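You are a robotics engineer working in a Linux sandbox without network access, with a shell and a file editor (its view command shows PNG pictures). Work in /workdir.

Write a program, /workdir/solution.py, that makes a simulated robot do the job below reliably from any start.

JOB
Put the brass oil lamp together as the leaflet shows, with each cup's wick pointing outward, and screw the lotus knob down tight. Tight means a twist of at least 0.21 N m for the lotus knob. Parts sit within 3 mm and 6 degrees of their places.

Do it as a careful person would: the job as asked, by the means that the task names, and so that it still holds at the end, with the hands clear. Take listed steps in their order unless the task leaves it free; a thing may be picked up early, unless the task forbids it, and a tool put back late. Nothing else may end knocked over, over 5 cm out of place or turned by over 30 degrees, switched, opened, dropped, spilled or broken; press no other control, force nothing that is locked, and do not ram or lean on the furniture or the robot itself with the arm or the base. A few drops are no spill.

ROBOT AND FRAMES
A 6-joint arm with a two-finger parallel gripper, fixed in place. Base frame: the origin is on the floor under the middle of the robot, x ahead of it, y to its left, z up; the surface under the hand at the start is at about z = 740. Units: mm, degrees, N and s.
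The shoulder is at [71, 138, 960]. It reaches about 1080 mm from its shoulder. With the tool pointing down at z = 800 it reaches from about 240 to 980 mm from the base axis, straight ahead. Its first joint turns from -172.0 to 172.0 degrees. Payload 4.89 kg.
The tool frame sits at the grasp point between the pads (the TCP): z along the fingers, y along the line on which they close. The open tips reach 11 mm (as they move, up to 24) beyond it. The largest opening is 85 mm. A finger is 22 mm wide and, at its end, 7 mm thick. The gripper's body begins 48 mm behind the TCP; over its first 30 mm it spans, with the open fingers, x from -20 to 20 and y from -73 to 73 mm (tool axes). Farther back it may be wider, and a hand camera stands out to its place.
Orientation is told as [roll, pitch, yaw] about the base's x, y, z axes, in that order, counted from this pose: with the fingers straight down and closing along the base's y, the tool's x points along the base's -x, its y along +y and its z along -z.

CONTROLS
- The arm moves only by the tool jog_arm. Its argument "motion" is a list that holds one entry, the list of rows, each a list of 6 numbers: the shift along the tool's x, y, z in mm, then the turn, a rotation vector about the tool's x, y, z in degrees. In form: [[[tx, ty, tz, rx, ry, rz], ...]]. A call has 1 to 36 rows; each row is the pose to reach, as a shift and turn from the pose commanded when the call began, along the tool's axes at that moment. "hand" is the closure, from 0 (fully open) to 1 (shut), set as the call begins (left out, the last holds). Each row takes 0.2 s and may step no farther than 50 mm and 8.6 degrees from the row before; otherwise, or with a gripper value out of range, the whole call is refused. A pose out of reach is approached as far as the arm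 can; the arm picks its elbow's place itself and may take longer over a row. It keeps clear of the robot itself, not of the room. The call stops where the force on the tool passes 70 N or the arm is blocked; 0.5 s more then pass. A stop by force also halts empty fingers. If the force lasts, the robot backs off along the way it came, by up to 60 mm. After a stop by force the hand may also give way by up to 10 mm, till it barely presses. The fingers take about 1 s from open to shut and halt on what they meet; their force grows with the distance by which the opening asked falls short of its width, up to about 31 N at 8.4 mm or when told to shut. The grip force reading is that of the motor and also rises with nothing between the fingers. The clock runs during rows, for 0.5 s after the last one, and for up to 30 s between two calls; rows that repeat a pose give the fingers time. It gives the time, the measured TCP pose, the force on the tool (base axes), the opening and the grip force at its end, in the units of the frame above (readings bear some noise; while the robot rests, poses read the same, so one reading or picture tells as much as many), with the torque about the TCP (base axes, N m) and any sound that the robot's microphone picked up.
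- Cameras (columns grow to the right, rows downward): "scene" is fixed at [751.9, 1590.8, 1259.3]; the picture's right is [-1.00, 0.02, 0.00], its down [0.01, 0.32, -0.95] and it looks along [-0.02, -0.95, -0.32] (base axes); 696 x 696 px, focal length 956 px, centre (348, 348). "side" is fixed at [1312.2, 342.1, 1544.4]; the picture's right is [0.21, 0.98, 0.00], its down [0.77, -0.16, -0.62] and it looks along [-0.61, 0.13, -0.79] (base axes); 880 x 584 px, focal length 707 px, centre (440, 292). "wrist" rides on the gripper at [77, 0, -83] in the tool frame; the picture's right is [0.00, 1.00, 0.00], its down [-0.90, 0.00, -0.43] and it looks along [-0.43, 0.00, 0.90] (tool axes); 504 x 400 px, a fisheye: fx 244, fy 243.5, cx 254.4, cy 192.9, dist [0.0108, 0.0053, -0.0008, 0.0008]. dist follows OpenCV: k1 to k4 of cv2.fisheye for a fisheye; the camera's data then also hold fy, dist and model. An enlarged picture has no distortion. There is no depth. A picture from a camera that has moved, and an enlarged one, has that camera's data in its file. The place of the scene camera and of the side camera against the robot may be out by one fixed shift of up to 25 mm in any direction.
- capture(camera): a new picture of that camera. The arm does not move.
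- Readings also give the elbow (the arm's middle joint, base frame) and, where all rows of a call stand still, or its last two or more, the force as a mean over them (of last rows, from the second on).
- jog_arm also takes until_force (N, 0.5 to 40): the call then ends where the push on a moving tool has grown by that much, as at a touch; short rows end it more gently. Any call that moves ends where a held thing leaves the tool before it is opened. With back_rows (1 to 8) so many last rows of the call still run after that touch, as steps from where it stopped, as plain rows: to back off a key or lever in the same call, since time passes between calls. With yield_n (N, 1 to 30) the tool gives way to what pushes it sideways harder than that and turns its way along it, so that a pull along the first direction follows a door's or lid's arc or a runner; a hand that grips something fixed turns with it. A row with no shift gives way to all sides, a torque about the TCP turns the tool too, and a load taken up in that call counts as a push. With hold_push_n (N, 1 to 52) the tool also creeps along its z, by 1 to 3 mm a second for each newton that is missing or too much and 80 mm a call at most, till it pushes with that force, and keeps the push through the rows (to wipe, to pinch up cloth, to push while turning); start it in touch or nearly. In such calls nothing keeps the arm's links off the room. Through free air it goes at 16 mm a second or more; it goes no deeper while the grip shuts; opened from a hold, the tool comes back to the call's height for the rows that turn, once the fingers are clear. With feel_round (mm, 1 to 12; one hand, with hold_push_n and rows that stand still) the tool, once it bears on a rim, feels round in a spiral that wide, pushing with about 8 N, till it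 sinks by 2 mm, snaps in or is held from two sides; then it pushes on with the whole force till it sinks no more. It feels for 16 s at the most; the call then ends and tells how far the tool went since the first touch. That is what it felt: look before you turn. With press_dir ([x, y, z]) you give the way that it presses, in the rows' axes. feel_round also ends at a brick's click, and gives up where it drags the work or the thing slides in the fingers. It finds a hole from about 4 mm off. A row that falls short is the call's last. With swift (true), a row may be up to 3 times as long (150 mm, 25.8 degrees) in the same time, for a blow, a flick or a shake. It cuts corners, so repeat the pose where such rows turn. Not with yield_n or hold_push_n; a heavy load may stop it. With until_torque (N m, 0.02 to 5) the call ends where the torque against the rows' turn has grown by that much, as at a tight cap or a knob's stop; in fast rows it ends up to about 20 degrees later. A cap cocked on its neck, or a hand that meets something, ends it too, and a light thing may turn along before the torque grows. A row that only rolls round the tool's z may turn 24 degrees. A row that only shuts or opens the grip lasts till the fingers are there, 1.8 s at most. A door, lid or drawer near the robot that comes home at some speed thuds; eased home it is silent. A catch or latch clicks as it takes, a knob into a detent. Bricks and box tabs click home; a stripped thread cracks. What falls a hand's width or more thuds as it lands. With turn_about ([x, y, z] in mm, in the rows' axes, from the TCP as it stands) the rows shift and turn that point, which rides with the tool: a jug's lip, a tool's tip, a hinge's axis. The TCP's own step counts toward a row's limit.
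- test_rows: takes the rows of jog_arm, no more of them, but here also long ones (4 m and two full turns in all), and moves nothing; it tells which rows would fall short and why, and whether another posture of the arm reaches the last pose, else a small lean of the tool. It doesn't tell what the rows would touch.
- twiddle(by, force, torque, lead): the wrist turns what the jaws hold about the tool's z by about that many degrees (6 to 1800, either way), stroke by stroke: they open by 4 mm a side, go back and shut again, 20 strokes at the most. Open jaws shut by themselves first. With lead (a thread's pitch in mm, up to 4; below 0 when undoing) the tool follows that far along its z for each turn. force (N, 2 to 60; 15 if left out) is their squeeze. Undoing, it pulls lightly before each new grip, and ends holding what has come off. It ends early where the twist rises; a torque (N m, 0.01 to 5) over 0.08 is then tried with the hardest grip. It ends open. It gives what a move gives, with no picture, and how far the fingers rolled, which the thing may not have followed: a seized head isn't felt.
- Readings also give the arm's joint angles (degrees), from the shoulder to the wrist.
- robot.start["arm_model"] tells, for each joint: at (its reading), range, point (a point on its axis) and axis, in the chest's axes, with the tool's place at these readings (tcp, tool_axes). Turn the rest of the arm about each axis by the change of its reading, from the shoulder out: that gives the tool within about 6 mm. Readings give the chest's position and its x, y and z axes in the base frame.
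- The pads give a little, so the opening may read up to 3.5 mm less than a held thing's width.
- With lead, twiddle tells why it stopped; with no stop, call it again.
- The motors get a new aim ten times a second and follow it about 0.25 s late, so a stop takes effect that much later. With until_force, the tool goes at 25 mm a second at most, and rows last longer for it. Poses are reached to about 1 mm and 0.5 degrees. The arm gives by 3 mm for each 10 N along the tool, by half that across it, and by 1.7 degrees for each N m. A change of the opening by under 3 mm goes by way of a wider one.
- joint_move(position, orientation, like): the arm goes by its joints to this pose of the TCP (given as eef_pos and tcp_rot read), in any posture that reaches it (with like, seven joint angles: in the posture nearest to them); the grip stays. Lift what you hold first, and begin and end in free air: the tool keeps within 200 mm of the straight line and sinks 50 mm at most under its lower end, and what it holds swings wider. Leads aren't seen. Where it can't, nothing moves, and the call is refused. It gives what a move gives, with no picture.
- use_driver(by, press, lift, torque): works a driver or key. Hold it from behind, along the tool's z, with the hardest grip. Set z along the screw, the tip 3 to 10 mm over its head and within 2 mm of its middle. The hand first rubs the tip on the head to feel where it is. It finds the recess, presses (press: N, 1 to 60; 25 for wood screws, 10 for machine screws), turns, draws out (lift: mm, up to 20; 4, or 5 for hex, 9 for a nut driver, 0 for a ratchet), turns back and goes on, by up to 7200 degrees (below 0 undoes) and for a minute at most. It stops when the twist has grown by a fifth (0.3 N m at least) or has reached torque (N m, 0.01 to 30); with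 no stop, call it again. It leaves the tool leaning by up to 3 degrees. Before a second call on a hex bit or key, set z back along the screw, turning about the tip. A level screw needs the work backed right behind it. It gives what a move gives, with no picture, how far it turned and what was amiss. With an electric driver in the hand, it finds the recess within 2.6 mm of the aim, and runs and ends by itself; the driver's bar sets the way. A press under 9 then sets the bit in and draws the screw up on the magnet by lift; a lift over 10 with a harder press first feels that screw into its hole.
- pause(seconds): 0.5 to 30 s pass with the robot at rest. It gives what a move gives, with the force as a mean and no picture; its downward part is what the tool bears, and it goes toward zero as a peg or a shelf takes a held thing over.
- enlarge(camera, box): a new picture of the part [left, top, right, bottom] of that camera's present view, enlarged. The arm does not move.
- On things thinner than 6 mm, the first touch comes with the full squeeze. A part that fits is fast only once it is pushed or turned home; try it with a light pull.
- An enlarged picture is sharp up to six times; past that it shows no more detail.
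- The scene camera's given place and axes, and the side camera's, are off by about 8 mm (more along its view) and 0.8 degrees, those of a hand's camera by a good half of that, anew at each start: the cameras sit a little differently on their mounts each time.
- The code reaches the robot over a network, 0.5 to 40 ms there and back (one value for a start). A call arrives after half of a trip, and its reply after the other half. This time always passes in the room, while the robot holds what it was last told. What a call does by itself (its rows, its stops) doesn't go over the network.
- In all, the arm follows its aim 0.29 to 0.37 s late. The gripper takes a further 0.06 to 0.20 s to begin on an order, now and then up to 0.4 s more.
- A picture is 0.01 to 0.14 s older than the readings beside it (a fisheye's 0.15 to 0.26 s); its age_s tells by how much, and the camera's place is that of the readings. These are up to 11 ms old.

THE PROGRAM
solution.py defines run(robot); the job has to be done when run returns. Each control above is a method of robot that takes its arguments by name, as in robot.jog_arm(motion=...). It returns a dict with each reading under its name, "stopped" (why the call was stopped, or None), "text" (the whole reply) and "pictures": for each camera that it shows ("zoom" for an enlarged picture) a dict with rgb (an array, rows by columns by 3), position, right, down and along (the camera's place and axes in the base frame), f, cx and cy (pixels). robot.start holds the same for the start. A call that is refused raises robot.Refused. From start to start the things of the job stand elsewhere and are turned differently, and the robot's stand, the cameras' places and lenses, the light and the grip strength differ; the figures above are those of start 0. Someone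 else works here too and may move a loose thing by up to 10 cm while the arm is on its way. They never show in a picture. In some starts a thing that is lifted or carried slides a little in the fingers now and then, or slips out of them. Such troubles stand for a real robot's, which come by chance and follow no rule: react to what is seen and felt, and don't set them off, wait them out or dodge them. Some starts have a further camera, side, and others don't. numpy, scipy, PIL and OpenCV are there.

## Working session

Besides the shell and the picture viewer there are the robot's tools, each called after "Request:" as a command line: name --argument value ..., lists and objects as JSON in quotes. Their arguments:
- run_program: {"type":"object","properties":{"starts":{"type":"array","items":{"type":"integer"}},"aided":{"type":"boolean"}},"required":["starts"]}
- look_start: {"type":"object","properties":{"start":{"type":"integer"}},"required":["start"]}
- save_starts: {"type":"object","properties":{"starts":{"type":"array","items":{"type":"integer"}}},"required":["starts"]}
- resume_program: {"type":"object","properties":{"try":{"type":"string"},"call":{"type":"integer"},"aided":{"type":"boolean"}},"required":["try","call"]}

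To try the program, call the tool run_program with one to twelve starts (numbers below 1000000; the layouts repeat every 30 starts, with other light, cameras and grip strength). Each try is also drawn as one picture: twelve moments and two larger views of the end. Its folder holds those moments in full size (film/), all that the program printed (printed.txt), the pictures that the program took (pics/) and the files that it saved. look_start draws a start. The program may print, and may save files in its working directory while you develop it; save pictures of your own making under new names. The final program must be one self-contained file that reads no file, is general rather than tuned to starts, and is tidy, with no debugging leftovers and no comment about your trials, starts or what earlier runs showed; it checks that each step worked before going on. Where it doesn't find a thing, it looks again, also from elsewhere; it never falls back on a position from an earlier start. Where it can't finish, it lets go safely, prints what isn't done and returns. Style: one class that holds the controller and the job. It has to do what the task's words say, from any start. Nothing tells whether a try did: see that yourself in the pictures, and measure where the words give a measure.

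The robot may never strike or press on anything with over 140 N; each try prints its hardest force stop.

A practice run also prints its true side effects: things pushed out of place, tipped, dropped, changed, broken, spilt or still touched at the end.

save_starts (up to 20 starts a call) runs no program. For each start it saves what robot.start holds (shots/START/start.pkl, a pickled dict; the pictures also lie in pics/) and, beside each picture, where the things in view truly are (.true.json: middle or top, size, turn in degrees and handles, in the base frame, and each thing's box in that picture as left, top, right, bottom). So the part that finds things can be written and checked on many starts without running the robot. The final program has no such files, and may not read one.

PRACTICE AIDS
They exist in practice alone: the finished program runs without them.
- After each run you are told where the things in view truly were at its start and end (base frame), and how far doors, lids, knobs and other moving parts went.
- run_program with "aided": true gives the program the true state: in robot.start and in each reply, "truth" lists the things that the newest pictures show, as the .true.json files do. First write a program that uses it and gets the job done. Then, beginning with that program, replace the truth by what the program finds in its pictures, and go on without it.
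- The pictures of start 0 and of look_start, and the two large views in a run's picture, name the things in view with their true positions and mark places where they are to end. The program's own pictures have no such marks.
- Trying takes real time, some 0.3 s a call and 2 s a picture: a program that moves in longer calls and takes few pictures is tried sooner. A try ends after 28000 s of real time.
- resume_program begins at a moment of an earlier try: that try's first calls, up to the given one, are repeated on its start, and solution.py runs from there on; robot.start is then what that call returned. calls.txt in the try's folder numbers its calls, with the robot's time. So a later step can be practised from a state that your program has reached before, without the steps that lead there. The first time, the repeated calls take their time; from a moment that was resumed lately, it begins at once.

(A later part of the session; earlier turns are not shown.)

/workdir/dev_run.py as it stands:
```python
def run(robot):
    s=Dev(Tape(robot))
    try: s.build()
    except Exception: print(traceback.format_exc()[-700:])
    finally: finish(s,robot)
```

View /workdir/v/a.png

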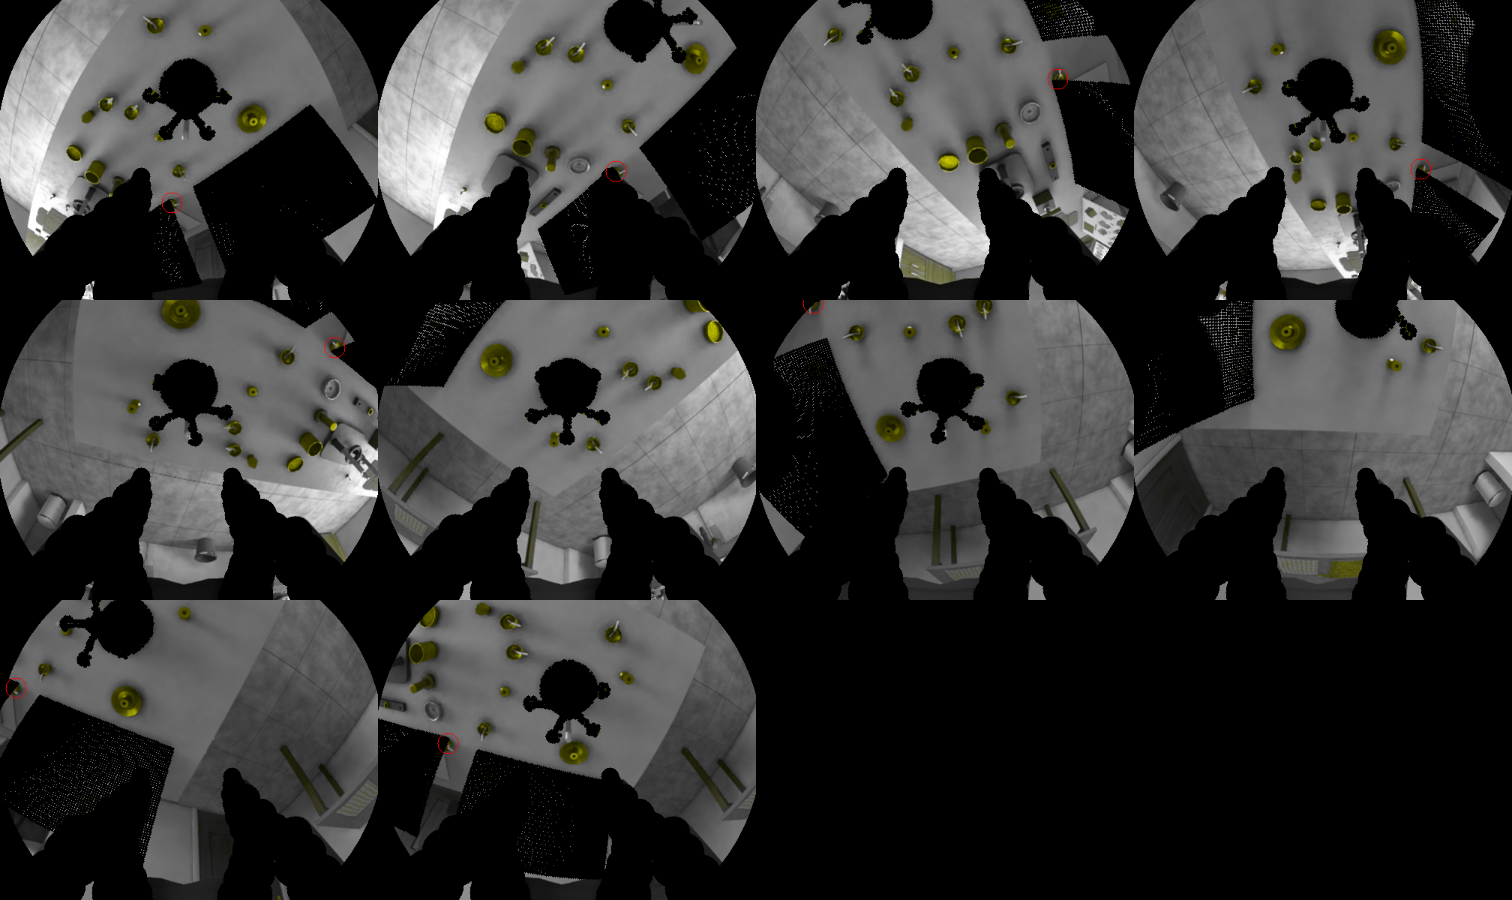

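```bash
cd /workdir && wc -l geo.py vis.py job.py dev.py dev_run.py && cat geo.py
```

```text
  147 geo.py
  346 vis.py
  835 job.py
   87 dev.py
    5 dev_run.py
 1420 total
"""Puts the brass oil lamp together as its leaflet shows and screws the lotus knob tight."""
from collections import Counter
from contextlib import suppress
from itertools import product
from types import SimpleNamespace as Record

import cv2
import numpy as np
from scipy.ndimage import distance_transform_edt, maximum_filter
from scipy.spatial import ConvexHull, cKDTree
from scipy.spatial.transform import Rotation

UP = np.array([0, 0, 1.])
DOWN = np.diag([-1., 1, -1])
SHOULDER = np.array([60, 0, 960.])
TABLE = 740.


# ---------------------------------------------------------------- the robot's geometry

def turn(vector):
    return Rotation.from_rotvec(vector, degrees=True).as_matrix()


def rotvec(axes):
    return Rotation.from_matrix(axes).as_rotvec(degrees=True)


def wrap(angle):
    return (np.asarray(angle) + 180) % 360 - 180


def bearing(vector):
    return np.degrees(np.arctan2(vector[..., 1], vector[..., 0]))


def heading(angle):
    angle = np.radians(angle)
    return np.stack([np.cos(angle), np.sin(angle), 0 * angle], -1)


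def span(vector):
    """Length of a vector as seen from above."""
    return np.hypot(vector[..., 0], vector[..., 1])


def tool_axes(yaw, tilt):
    """Tool axes with the fingers leaning by tilt towards the bearing yaw and the camera behind them."""
    yaw, tilt = np.broadcast_arrays(yaw, tilt)
    return Rotation.from_euler('ZY', np.stack([yaw, -tilt], -1), degrees=True).as_matrix() @ DOWN


def posture(places, axes):
    """For tool poses: swing, elbow and roll angles, and the arm's links as balls (centres, radii)."""
    z = axes[:, :, 2]
    wrist = places - 242 * z - SHOULDER
    swing = bearing(wrist) - np.degrees(np.arcsin(np.clip(134 / span(wrist), -1, 1)))
    out, side = heading(swing), heading(swing + 90)
    link = np.cross(z, side)
    link /= np.linalg.norm(link, axis=1, keepdims=True)
    fore = wrist - 100 * link
    r, h = (fore * out).sum(1), fore[:, 2]
    bend = np.arccos(np.clip((r * r + h * h - 425 ** 2 - 392 ** 2) / (2 * 425 * 392), -1, 1))
    lean = np.arctan2(r, h) - np.arctan2(392 * np.sin(bend), 425 + 392 * np.cos(bend))
    elbow = 425 * (np.sin(lean)[:, None] * out + np.cos(lean)[:, None] * UP)
    x = axes[:, :, 0]
    roll = np.arctan2((np.cross(x, link) * z).sum(1), -(link * x).sum(1))
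    end = fore - 127 * side
    links = [(138 * side, elbow + 138 * side, 45, 16), (elbow + 138 * side, elbow + 152 * side, 87, 2),
             (elbow + 7 * side, elbow + 70 * side, 62, 2), (elbow + 7 * side, end, 38, 16), (end, end, 66, 1),
             (fore, wrist, 60, 3), (wrist, wrist + 110 * z, 42, 6)]
    centres = np.concatenate([np.linspace(a, b, n, axis=1) for a, b, _, n in links], 1) + SHOULDER
    radii = np.concatenate([np.full(n, radius) for _, _, radius, n in links])
    return swing, np.degrees(bend), np.degrees(roll), centres, radii


def finger_tip(width):
    """How far the finger tips reach beyond the TCP at this opening."""
    return np.sqrt(57.5 ** 2 - (width / 2 - 5.5) ** 2) - 33


def hand(width):
    """The hand as balls in the tool frame: x, y, z, radius and the room wanted round each."""
    y, tip = width / 2, finger_tip(width)
    knuckle = (y + 26, tip - 51)
    bars = []
    for s in (-1, 1):
        bars += [((x, s * (y + 3.5), tip - 3.5), (x, s * (y + 3.5), tip - 17), 3.5, 5) for x in (-7.5, 0, 7.5)]
        for x in (-6, 6):
            bars += [((x, s * (y + 6.5), tip - 24), (x, s * (y + 8), tip - 44), 7, 6),
                     ((x, s * (y + 16), tip - 47), (x, s * knuckle[0], knuckle[1]), 7, 8),
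                     ((x, s * knuckle[0], knuckle[1] - 12), (x, s * 60, -80), 9, 8)]
        bars += [((x, s * (y + 8), tip - 44), (x, s * 16, -66), 6, 6) for x in (-14, 14)]
    bars += [((0, -24, -82), (0, 24, -82), 22, 6), ((0, 0, -112), (0, 0, -130), 39, 6),
             ((-49, -12, -87), (-49, 12, -87), 5, 6), ((-39, 0, -99), (-39, 0, -106), 17, 6),
             ((82, 0, -94), (82, 0, -95), 19, 8), ((40, 0, -117), (66, 0, -104), 10, 8)]
    return np.array([(*p, radius, room) for a, b, radius, room in bars
                     for p in np.linspace(a, b, 2 + int(np.linalg.norm(np.subtract(a, b)) / radius / 1.6))])


def leg(start, end, mm=32, degrees=7):
    """Poses from start to end, swinging round the robot and rolling the way that the wrist allows."""
    (p0, a0), (p1, a1) = start, end
    swing, _, roll, _, _ = posture(np.array([p0, p1]), np.array([a0, a1]))
    spin = bearing(a1[:, 1]) - bearing(a0[:, 1])
    spin += 360 * np.round((wrap(swing[1] - swing[0]) - (roll[1] - roll[0]) - spin) / 360)
    lean = rotvec(turn(-spin * UP) @ a1 @ a0.T)
    polar = np.array([(span(p - SHOULDER), bearing(p - SHOULDER), p[2]) for p in (p0, p1)])
    change = polar[1] - polar[0]
    change[1] = wrap(change[1])
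    length = np.linalg.norm(change * [1, np.radians(polar[:, 0].max()), 1])
    count = int(1 + max(length / mm, np.hypot(spin, np.linalg.norm(lean)) / degrees))
    share = np.arange(1, count + 1)[:, None] / count
    radius, angle, z = (polar[0] + share * change).T
    places = SHOULDER * [1, 1, 0] + radius[:, None] * heading(angle) + z[:, None] * UP
    return places, turn(share * spin * UP) @ turn(share * lean) @ a0


def path(poses, step):
    legs = [leg(a, b, mm=step, degrees=step / 4) for a, b in zip(poses, poses[1:])]
    return np.concatenate([p for p, _ in legs]), np.concatenate([a for _, a in legs])


def find_route(start, end, margin):
    """The shortest of many ways between two poses whose margin is good, else the best to be had: (poses, margin)."""
    best, best_margin = [start, end], margin([start, end], 12)
    if best_margin > -.1:
        return best, best_margin
    random, (places, axes), routes = np.random.default_rng(0), leg(start, end, mm=10, degrees=2), []
    for bold in np.linspace(0, 1, 250):
        top, route = max(start[0][2], end[0][2]) + random.uniform(-20, 40 + 170 * bold), [start, end]
        for i, j in np.sort(random.beta(.35, .35, (2, 2)) * (len(places) - 1), 0).round().astype(int):
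            via = places[i] + random.normal(0, 110 * bold ** 2, 3) * [1, 1, 0]
            route.insert(-1, (via + (top - via[2]) * min(random.uniform(0, 3), 1) * UP, axes[j if bold > .5 else i]))
        routes.append(route)
    routes.sort(key=lambda route: np.linalg.norm(np.diff([place for place, _ in route], axis=0), axis=1).sum())
    best_margin = -np.inf
    for i in range(700):
        size = random.uniform(.2, 1)
        route = routes[i] if i < len(routes) else [start, *((
            place + random.normal(0, 30 * size, 3), turn(random.normal(0, 8 * size, 3)) @ frame)
            for place, frame in best[1:-1]), end]
        if margin(route, 60) > best_margin and (found := margin(route, 12)) > best_margin:
            best, best_margin = route, found
        if best_margin > -.1 - i / 3000:
            break
    return best, best_margin
```

```bash
cd /workdir && cat vis.py
```

```text
# ---------------------------------------------------------------- the kit

def circle(radius, height, count=16):
    return radius * heading(np.arange(count) * 360 / count) + height * UP


def lathe(profile, sides=48):
    """Convex pieces of a turned body, given as (radius, height) corners from the bottom up."""
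    rings = [circle(radius, height, sides) for radius, height in profile]
    step = np.diff(np.array(profile, float), axis=0)
    hollow = step[:-1, 0] * step[1:, 1] - step[:-1, 1] * step[1:, 0] < 0
    cuts = [0, *(np.flatnonzero(hollow) + 1), len(profile) - 1]
    return [np.vstack(rings[a:b + 1]) for a, b in zip(cuts, cuts[1:])]


def thinned(points, cell):
    return points[np.unique(np.round(points / cell), axis=0, return_index=True)[1]]


def kind(shape, width=0, floor=0, girth=0, belly=0, rests=()):
    """A sort of part, made of convex pieces.

    Standing, it is gripped where it has this width, with the pads between the heights floor and shoulder. Fallen, it may rest at one
    of these tilts and is gripped at the height belly, where it has this girth. Tilted less than steady, it stands up.
    """
    skin = []
    for piece in shape:
        n = int(np.ptp(piece, axis=0).max() / 3) + 1
        blend = np.array([(i, j, n - i - j) for i in range(n + 1) for j in range(n + 1 - i)]) / n
        skin.append((blend @ piece[ConvexHull(piece).simplices]).reshape(-1, 3))
    skin = thinned(np.vstack(skin), 3)
    height = max(piece[:, 2].max() for piece in shape)
    steady = np.degrees(np.arctan2(span(skin[skin[:, 2] < .5]).max(), height / 2))
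    shoulder = skin[(span(skin) > width / 2 - 1.6) & (span(skin) < width / 2 + 1), 2].max(initial=0)
    return Record(shape=shape, skin=skin, height=height, width=width, floor=floor, girth=girth, belly=belly,
                  rests=rests, steady=steady, shoulder=shoulder)


def grip_pose(kind, yaw, tilt, at_full_stretch):
    """The tool's pose, counted from a standing part's base, in which the pads hold it.

    At full stretch the hand stays further back and holds the part with the pads' far corners.
    """
    axes, (ahead, down, _) = tool_axes(yaw, tilt), 11 * heading(abs(tilt))
    beyond = np.clip(tilt / 4.6, 1 - ahead, ahead - 1)
    if at_full_stretch:
        beyond = max(ahead - (kind.shoulder - kind.floor - 5.5) * ahead / down, -1)
    tips = (kind.floor + down) * UP + beyond * heading(yaw)
    return tips - finger_tip(kind.width) * axes[..., 2], axes


COLLAR, LONG_STEM, RING, CARRIER, CUP = 'bell collar', 'long stem', 'wide ring', 'five-armed carrier', 'oil cup'
SHORT_STEM, BOWL, BEAD, KNOB = 'short stem', 'top bowl', 'small bead', 'lotus knob'
ORDER = [COLLAR, LONG_STEM, RING, CARRIER, *[CUP] * 5, SHORT_STEM, BOWL, BEAD, KNOB]
ROD_TOP, PEG_REACH, PEG_SEAT, PEG_TOP = 230, 64.1, 4.1, 13.1
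ROD = np.vstack([circle(4, z, 8) for z in range(30, ROD_TOP + 1, 2)])
ARM = [np.array([(x, y, z) for x in (10, PEG_REACH) for y in (-3.9, 3.9) for z in (0, 4.6)]),
       *(piece + [PEG_REACH, 0, 0]
         for piece in lathe([(11.2, 0), (11.2, PEG_SEAT), (3.1, PEG_SEAT), (3.1, PEG_TOP)], 24))]
SPOUT = np.array([(15.3, -9.5, 26), (15.3, 9.5, 26), (31.5, 0, 26), (17.8, 0, 17.5)])
SPOUT_FLANKS = np.array([(x, y, 26) for x in (19.5, 21, 22.5) for y in (-4.3, -3.2, 3.2, 4.3)])
WICK = np.array([(x, y, 27.5) for x in (15, 18, 20, 22, 24) for y in (-1.3, 0, 1.3)])
SPOKES = np.vstack([circle(radius, 3, 5) for radius in range(25, 71, 5)])
CROWN = np.vstack([circle(radius, z, 100) for radius in (30, 55, 80, 92) for z in (122, 137, 152)])
FOOT = kind(lathe([(63.7, 0), (64, 4.7), (58.5, 6), (58.5, 10.5), (56, 13), (45, 15), (45, 18), (24.5, 25),
                   (24.5, 30)]))
STRANGER = kind(lathe([(27, 0), (27, 60)]))
KIT = {
    COLLAR: kind(lathe([(21.9, 0), (21.9, 9.4), (10.7, 18.7), (13, 21), (13, 24)]),
                 width=44, floor=.5, girth=44, belly=5, rests=(90, 125, 180)),
    LONG_STEM: kind(lathe([(12.8, 0), (12.8, 2.9), (8.7, 6.1), (14.8, 15.5), (14.4, 19.5), (9.3, 30), (9.3, 44.4),
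                           (12.8, 47.2), (12.8, 50)]), width=26, floor=32, girth=29, belly=17, rests=(92, 180)),
    RING: kind(lathe([(11, 0), (19.6, 4.2), (19.8, 14), (10.8, 18)]),
               width=40, floor=1, girth=40, belly=9, rests=(30, 90)),
    CARRIER: kind(lathe([(13.9, 0), (13.9, 6.6), (11.5, 8.6), (11.5, 22)])
                  + [piece @ turn(72 * k * UP).T for k in range(5) for piece in ARM],
                  width=26, floor=9, girth=24, belly=18, rests=(180,)),
    CUP: kind(lathe([(10.8, 0), (10.8, 2), (7.8, 5.1), (8.8, 9.3), (17.8, 15.3), (18, 26)]) + [SPOUT],
              width=36, floor=11, girth=36, belly=21, rests=(65, 90, 180)),
    SHORT_STEM: kind(lathe([(11.9, 0), (11.9, 2.8), (8.3, 5.9), (8.3, 30.4), (11.9, 33), (11.9, 36)]),
                     width=24, floor=21, girth=24, belly=33, rests=(90,)),
    BOWL: kind(lathe([(18, 0), (31, 6), (38.8, 12), (38.6, 14), (10.2, 14), (10.2, 26)]),
               width=21, floor=15, girth=77, belly=13, rests=(20, 157, 180)),
    BEAD: kind(lathe([(9, 0), (12.3, 3), (12.3, 11), (9, 14)]), width=25, floor=1, girth=25, belly=7, rests=(90,)),
    KNOB: kind(lathe([(11.1, 0), (11.1, 12.4), (8.2, 12.7), (14, 19), (14.2, 30.9), (5, 45), (1.1, 53)]),
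               width=28, floor=15, girth=29, belly=25, rests=(88, 120)),
}


# ---------------------------------------------------------------- pictures

ANY_WAY = np.eye(6)  # ways in which a fit may move a thing: shifts along and turns about x, y and z
SHIFT, SHIFT_AND_TURN = ANY_WAY[:2], ANY_WAY[[0, 1, 5]]
LEAN = heading(61)  # how a leaflet rises on its stand


def view_of(picture):
    """A picture with its camera; for each pixel how yellow it is, also as a tint, and how like brass (0 to 1)."""
    rgb = picture['rgb'].astype(np.float32)
    yellow = rgb[..., 1] - rgb[..., 2]
    tint = yellow / (rgb.sum(2) + 12)
    axes = Rotation.from_matrix(np.array([picture[k] for k in ('right', 'down', 'along')], float)).as_matrix()
    return Record(grey=rgb.mean(2), yellow=yellow, tint=tint, brass=np.clip((tint - .09) / .08, 0, 1),
                  eye=np.array(picture['position'], float), axes=axes, dist=picture.get('dist'),
                  f=np.array([picture['f'], picture.get('fy', picture['f'])]),
                  centre=np.array([picture['cx'], picture['cy']]))


def project(view, points):
    p = (points - view.eye) @ view.axes.T
    if view.dist is None:
        return view.centre + view.f * p[..., :2] / np.maximum(p[..., 2:], 1)
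    aside = span(p)[..., None] + 1e-9
    angle = np.arctan2(aside, p[..., 2:])
    return view.centre + view.f * p[..., :2] / aside * angle * np.polyval([*view.dist[::-1], 1], angle ** 2)


def sample(image, pixels):
    """The image's values at these places; nan outside it."""
    pixels = (pixels - .5).astype(np.float32)
    grid = pixels[:, None] if pixels.ndim == 2 else pixels
    return cv2.remap(image, grid, None, cv2.INTER_LINEAR, borderValue=np.nan).reshape(pixels.shape[:-1])


def blank_out(view, centres, radii=2.5):
    """Marks as unknown what lies behind these balls or outside a fisheye's round."""
    hidden = np.full(view.grey.shape, view.dist is not None, np.uint8)
    if view.dist is not None:
        cv2.circle(hidden, view.centre.astype(int).tolist(), int(1.06 * view.f[0]), 0, -1)
    radii = np.broadcast_to(radii, len(centres))
    ahead = (centres - view.eye) @ view.axes[2] > radii + 10
    centres, radii = centres[ahead], radii[ahead, None] + 2
    middles = project(view, centres)
    sizes = np.max([span(project(view, centres + radii * axis) - middles) for axis in view.axes[:2]], 0)
    for middle, size in zip(middles.astype(int).tolist(), sizes):
        cv2.circle(hidden, middle, int(1.1 * size), 1, -1)
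    view.brass[hidden > 0] = view.grey[hidden > 0] = np.nan


def shows(view, place):
    """Whether a small thing that stands at a place is wholly in view."""
    return not np.isnan(sample(view.brass, project(view, place + np.r_[circle(22, 0, 8), circle(18, 35, 8)]))).any()


def outline(view, shape, axes, place, count=160):
    """Points of a shape that lie on its silhouette (in its own frame), and their normals in the picture."""
    hulls = []
    for piece in shape:
        pixels = project(view, piece @ axes.T + place)
        order = cv2.convexHull(pixels.astype(np.float32), returnPoints=False)[:, 0]
        hulls.append((piece[np.r_[order, order[0]]], pixels[np.r_[order, order[0]]]))
    every = np.vstack([pixels for _, pixels in hulls])
    low, size = every.min(0), np.ptp(every, axis=0).max() + 1e-6
    covered = np.zeros((256, 256), np.uint8)
    points, spots, normals = [], [], []
    for corners, pixels in hulls:
        pixels = (pixels - low) * 240 / size + 8
        cv2.fillConvexPoly(covered, np.round(pixels * 16).astype(np.int32), 1, shift=4)
        edge = np.diff(pixels, axis=0)
        length = span(edge) + 1e-9
        arc = np.r_[0, np.cumsum(length)]
        steps = np.arange(0, arc[-1], 770 / count)
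        i = np.searchsorted(arc, steps, 'right') - 1
        share = ((steps - arc[i]) / length[i])[:, None]
        points.append(corners[i] + share * (corners[i + 1] - corners[i]))
        spots.append(pixels[i] + share * edge[i])
        normals.append(edge[i, ::-1] * [1, -1] / length[i, None])
    points, spots, normals = map(np.vstack, (points, spots, normals))
    column, row = np.round(spots + 2 * normals).astype(int).T
    free = covered[row, column] == 0
    return points[free], normals[free]


def brass_edges(view, pixels, normals, reach):
    """How far out along each normal the brass ends (pixels); nan where it doesn't within reach."""
    steps = np.arange(-reach - 4, reach + 4.1, .5)
    line = pixels[:, None] + steps[:, None] * normals[:, None]
    brass, yellow = sample(view.brass, line), np.nan_to_num(sample(view.yellow, line))
    total, unknown = np.nancumsum(brass, 1), np.cumsum(np.isnan(brass), 1)
    i = np.arange(8, len(steps) - 8)
    drop = (total[:, i - 1] - total[:, i - 7] - total[:, i + 6] + total[:, i]) / 6
    drop *= unknown[:, i + 8] == unknown[:, i - 8]
    best, rows = np.argmax(drop - .25 * np.abs(steps[i]) / reach, 1), np.arange(len(pixels))
    near = i[best, None] + np.arange(-5, 6)
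    fall = np.maximum(-np.diff(yellow[rows[:, None], near], axis=1), 0) ** 2 + 1e-9
    offset = (fall * (steps[near[:, 1:]] - .25)).sum(1) / fall.sum(1)
    return np.where(drop[rows, best] > .45, offset, np.nan)


def measure(view, rim, axes, place, reach):
    """For the outline points in view: place, direction of measure, offset of the edge (mm) and its likely error."""
    corners, normals = rim
    points = corners @ axes.T + place
    pixels = project(view, points)
    shown = ~np.isnan(sample(view.brass, pixels))
    if not shown.any():
        return np.zeros((0, 3)), np.zeros((0, 3)), np.zeros(0), np.zeros(0)
    points, pixels, normals = points[shown], pixels[shown], normals[shown]
    way = np.stack([((project(view, points + step) - pixels) * normals).sum(1) for step in np.eye(3) / 10], 1) * 10
    scale = np.linalg.norm(way, axis=1)
    offset = brass_edges(view, pixels, normals, int(np.clip(reach * np.median(scale) + 1, 2, 120)))
    return points, way / scale[:, None], offset / scale, np.hypot(.35, .45 / scale)


def solve(matrix, values, errors, spread, stiffness, rest=0.):
    """Least squares that ignores values further off than about spread; stiffness pulls the result towards rest."""
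    known = ~np.isnan(values)
    matrix, values, errors = matrix[known], values[known], errors[known]
    result = np.zeros(matrix.shape[1])
    for wider in (4, 2, 1, 1, 1):
        weighted = matrix.T / errors ** 2 / (1 + ((values - matrix @ result) / (wider * spread)) ** 2) ** 2
        result = np.linalg.solve(weighted @ matrix + np.diag(stiffness), weighted @ values + stiffness * rest)
    return result


def fit(views, shape, axes, place, free=SHIFT, reaches=(6, 3, 1.5), count=160):
    """Moves a shape in the free ways onto the brass outlines: (axes, place, the share of it that matches)."""
    rims = None
    if not views:
        return axes, place, 0.
    for reach in reaches:
        if rims is None or free[:, 3:].any():
            rims = [outline(view, shape, axes, place, count) for view in views]
        points, way, offset, error = map(np.concatenate, zip(
            *[measure(view, rim, axes, place, reach) for view, rim in zip(views, rims)]))
        if len(offset) < 25:
            return axes, place, 0.
        matrix = np.c_[way, np.radians(np.cross(points - place, way))] @ free.T
        step = solve(matrix, offset, error, reach / 3, np.full(len(free), .2))
        axes, place = turn(step @ free[:, 3:]) @ axes, place + step @ free[:, :3]
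    return axes, place, np.nan_to_num(np.exp(-((offset - matrix @ step) / error) ** 2 / 2)).mean()


def brassiness(views, points):
    """The share of the views that show brass at each point."""
    values = np.array([sample(view.brass, project(view, points)) for view in views])
    return np.nansum(values, 0) / np.maximum((~np.isnan(values)).sum(0), min(len(views), 3))


def best_turn(views, axes, place, angles, brass, other):
    """Of these turns of a part, the one that best puts one set of its points on brass and the other off it."""
    turns = (axes @ turn(angles[:, None] * UP)).swapaxes(1, 2)
    scores = brassiness(views, place + brass @ turns).mean(1) - brassiness(views, place + other @ turns).mean(1)
    good = scores >= scores.max() - .05
    good &= np.abs(wrap(angles - angles[scores.argmax()])) < 15
    return axes @ turn(bearing(heading(angles[good]).mean(0)) * UP)


def best_shift(views, points, place):
    """The place near the given one at which these points lie best on brass, and how well."""
    x, y = np.mgrid[-21:22:3, -21:22:3]
    places = place + np.c_[x.ravel(), y.ravel(), 0 * x.ravel()]
    scores = brassiness(views, places[:, None] + thinned(points, 7)).mean(1) - (span(places - place) / 70) ** 2
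    return places[scores >= scores.max() - .02].mean(0), scores.max()


def fit_part(views, name, axes, place, free=SHIFT, reaches=(6, 3, 1.5)):
    """Fits one sort of part to the views, with the way that its arms or its wick point: (axes, place, match)."""
    shape = KIT[name].shape
    if name == CARRIER and views:
        axes = best_turn(views, axes, place, np.arange(-36., 36, 2), SPOKES, SPOKES @ turn(36 * UP))
        return fit(views, shape, axes, place, np.r_[free, [[0, 0, 0, *axes[:, 2]]]], reaches, 300)
    if name == CUP and views:
        axes, place, _ = fit(views, shape[:-1], axes, place, free, reaches)
        beside = WICK if axes[2, 2] > .9 else np.vstack([SPOUT_FLANKS @ turn(a * UP) for a in (-50, 50)])
        axes, reaches = best_turn(views, axes, place, np.arange(0., 360), SPOUT_FLANKS, beside), reaches[-1:]
    axes, place, match = fit(views, shape, axes, place, free, reaches)
    return axes, place, match * (1.25 if name == KNOB else 1)  # the knob's flutes stray from its round model


def fit_tumbled(views, name, place):
    """Fits a part that may stand, lie or lean near a place in any way: (axes, place, match)."""
    kind, guesses = KIT[name], []
    skin = kind.skin[span(kind.skin) < 19] if name == CUP else kind.skin
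    for tilt in (0, *kind.rests):
        for way in np.arange(0, 360, 15 if tilt % 180 else 360):
            axes = turn(tilt * heading(way))
            points = skin @ axes.T
            base = place - np.r_[points.mean(0)[:2], points[:, 2].min()]
            guesses.append((tilt % 180, axes, *best_shift(views, points, base)))
    guesses.sort(key=lambda guess: (guess[0] > 0, -guess[3]))
    return max((fit_part(views, name, axes, base, ANY_WAY, (8, 6, 4, 3, 2, 1.5)) for _, axes, base, _ in guesses[:8]),
               key=lambda found: found[2])


def foot_scores(views, places):
    """How much a broad round brass foot seems to stand at each place."""
    inner, outer = np.r_[circle(56, 8), circle(36, 22, 8)], np.r_[circle(78, 8), circle(25, 62, 8)]
    return brassiness(views, places[:, None] + inner).mean(1) - brassiness(views, places[:, None] + outer).mean(1)


def stereo(a, b):
    """Points in space from two fisheye views that lie side by side."""
    base = np.linalg.norm(b.eye - a.eye)
    along = (b.eye - a.eye) / base
    across = np.cross(a.axes[2], along)
    across /= np.linalg.norm(across)
    step = 1 / 260
    swing, aside = np.mgrid[-.95:.95:step, -1.45:1.1:step][..., None]
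    rays = np.cos(swing) * np.cross(along, across) + np.sin(swing) * across + np.tan(aside) * along
    left, right = (sample(110 * np.sqrt(v.grey / np.nanmean(v.grey)), project(v, v.eye + rays)) for v in (a, b))
    matcher = cv2.StereoSGBM_create(0, 96, 5, P1=100, P2=900, disp12MaxDiff=1, uniquenessRatio=12,
                                    speckleWindowSize=60, speckleRange=1, mode=cv2.STEREO_SGBM_MODE_HH)
    shift = matcher.compute(*(np.nan_to_num(g).clip(0, 255).astype(np.uint8) for g in (left, right))) / 16
    row, column = np.indices(shift.shape)
    right = sample(right, np.dstack([column - shift, row]) + .5)
    left, right = (cv2.Sobel(cv2.GaussianBlur(g, (3, 3), .7), -1, 1, 0) / 8 for g in (left, right))
    both, one, other = (cv2.GaussianBlur(g, (7, 7), 1.8) for g in (left * right, left * left, right * right))
    sure = (shift > 4) & (both > .85 * np.sqrt(one * other)) & (np.abs(left) > 1)
    return a.eye + rays[sure] * base / (np.tan(aside[sure]) - np.tan(aside[sure] - step * shift[sure, None]))


def leaflets(cloud, table, centre):
    """The leaning A3 leaflets in a cloud, each filled in to its full size, and the rest of the cloud."""
    random, sheets = np.random.default_rng(0), [np.zeros((0, 3))]
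    for _ in range(3):
        high = cloud[cloud[:, 2] > table + 45]
        if len(high) < 100:
            break
        a, b, c = high[random.integers(len(high), size=(3, 1500))]
        normal = np.cross(b - a, c - a)
        normal /= np.linalg.norm(normal, axis=1, keepdims=True) + 1e-9
        votes = (np.abs(high @ normal.T - (a * normal).sum(1)) < 4).sum(0) * (np.abs(np.abs(normal[:, 2]) - LEAN[0]) < .08)
        middle, normal = a[votes.argmax()], normal[votes.argmax()]
        for _ in range(10):
            edge = heading(bearing(normal) + 90)
            on = high[(np.abs((high - middle) @ normal) < 5) & (np.abs((high - middle) @ edge) < 230)]
            on = on[np.argsort(on @ edge)]
            on = max(np.split(on, np.flatnonzero(np.diff(on @ edge) > 25) + 1), key=len)
            if len(on) < 80:
                return np.vstack(sheets), cloud
            middle = on.mean(0)
            normal = np.linalg.svd(on - middle, full_matrices=False)[2][2]
        slope = LEAN[1] * UP - LEAN[0] * heading(bearing(normal * normal[2]))
        first, last = np.percentile((on - middle) @ edge, [.3, 99.7])
        if last - first < 50 or np.ptp(on[:, 2]) < 70 or abs(abs(normal[2]) - LEAN[0]) > .08:
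            break
        unseen = np.full(2, max(420 - (last - first), 0))
        unseen[int((middle - centre) @ edge < 0)] = min(unseen[0], 20)
        along, rise = np.meshgrid(np.linspace(first - unseen[0], last + unseen[1], 70),
                                  (np.linspace(table, table + 265, 50) - middle[2]) / slope[2])
        sheets.append(middle + along.reshape(-1, 1) * edge + rise.reshape(-1, 1) * slope)
        cloud = cloud[cKDTree(sheets[-1]).query(cloud)[0] > 22]
    return np.vstack(sheets), cloud
```

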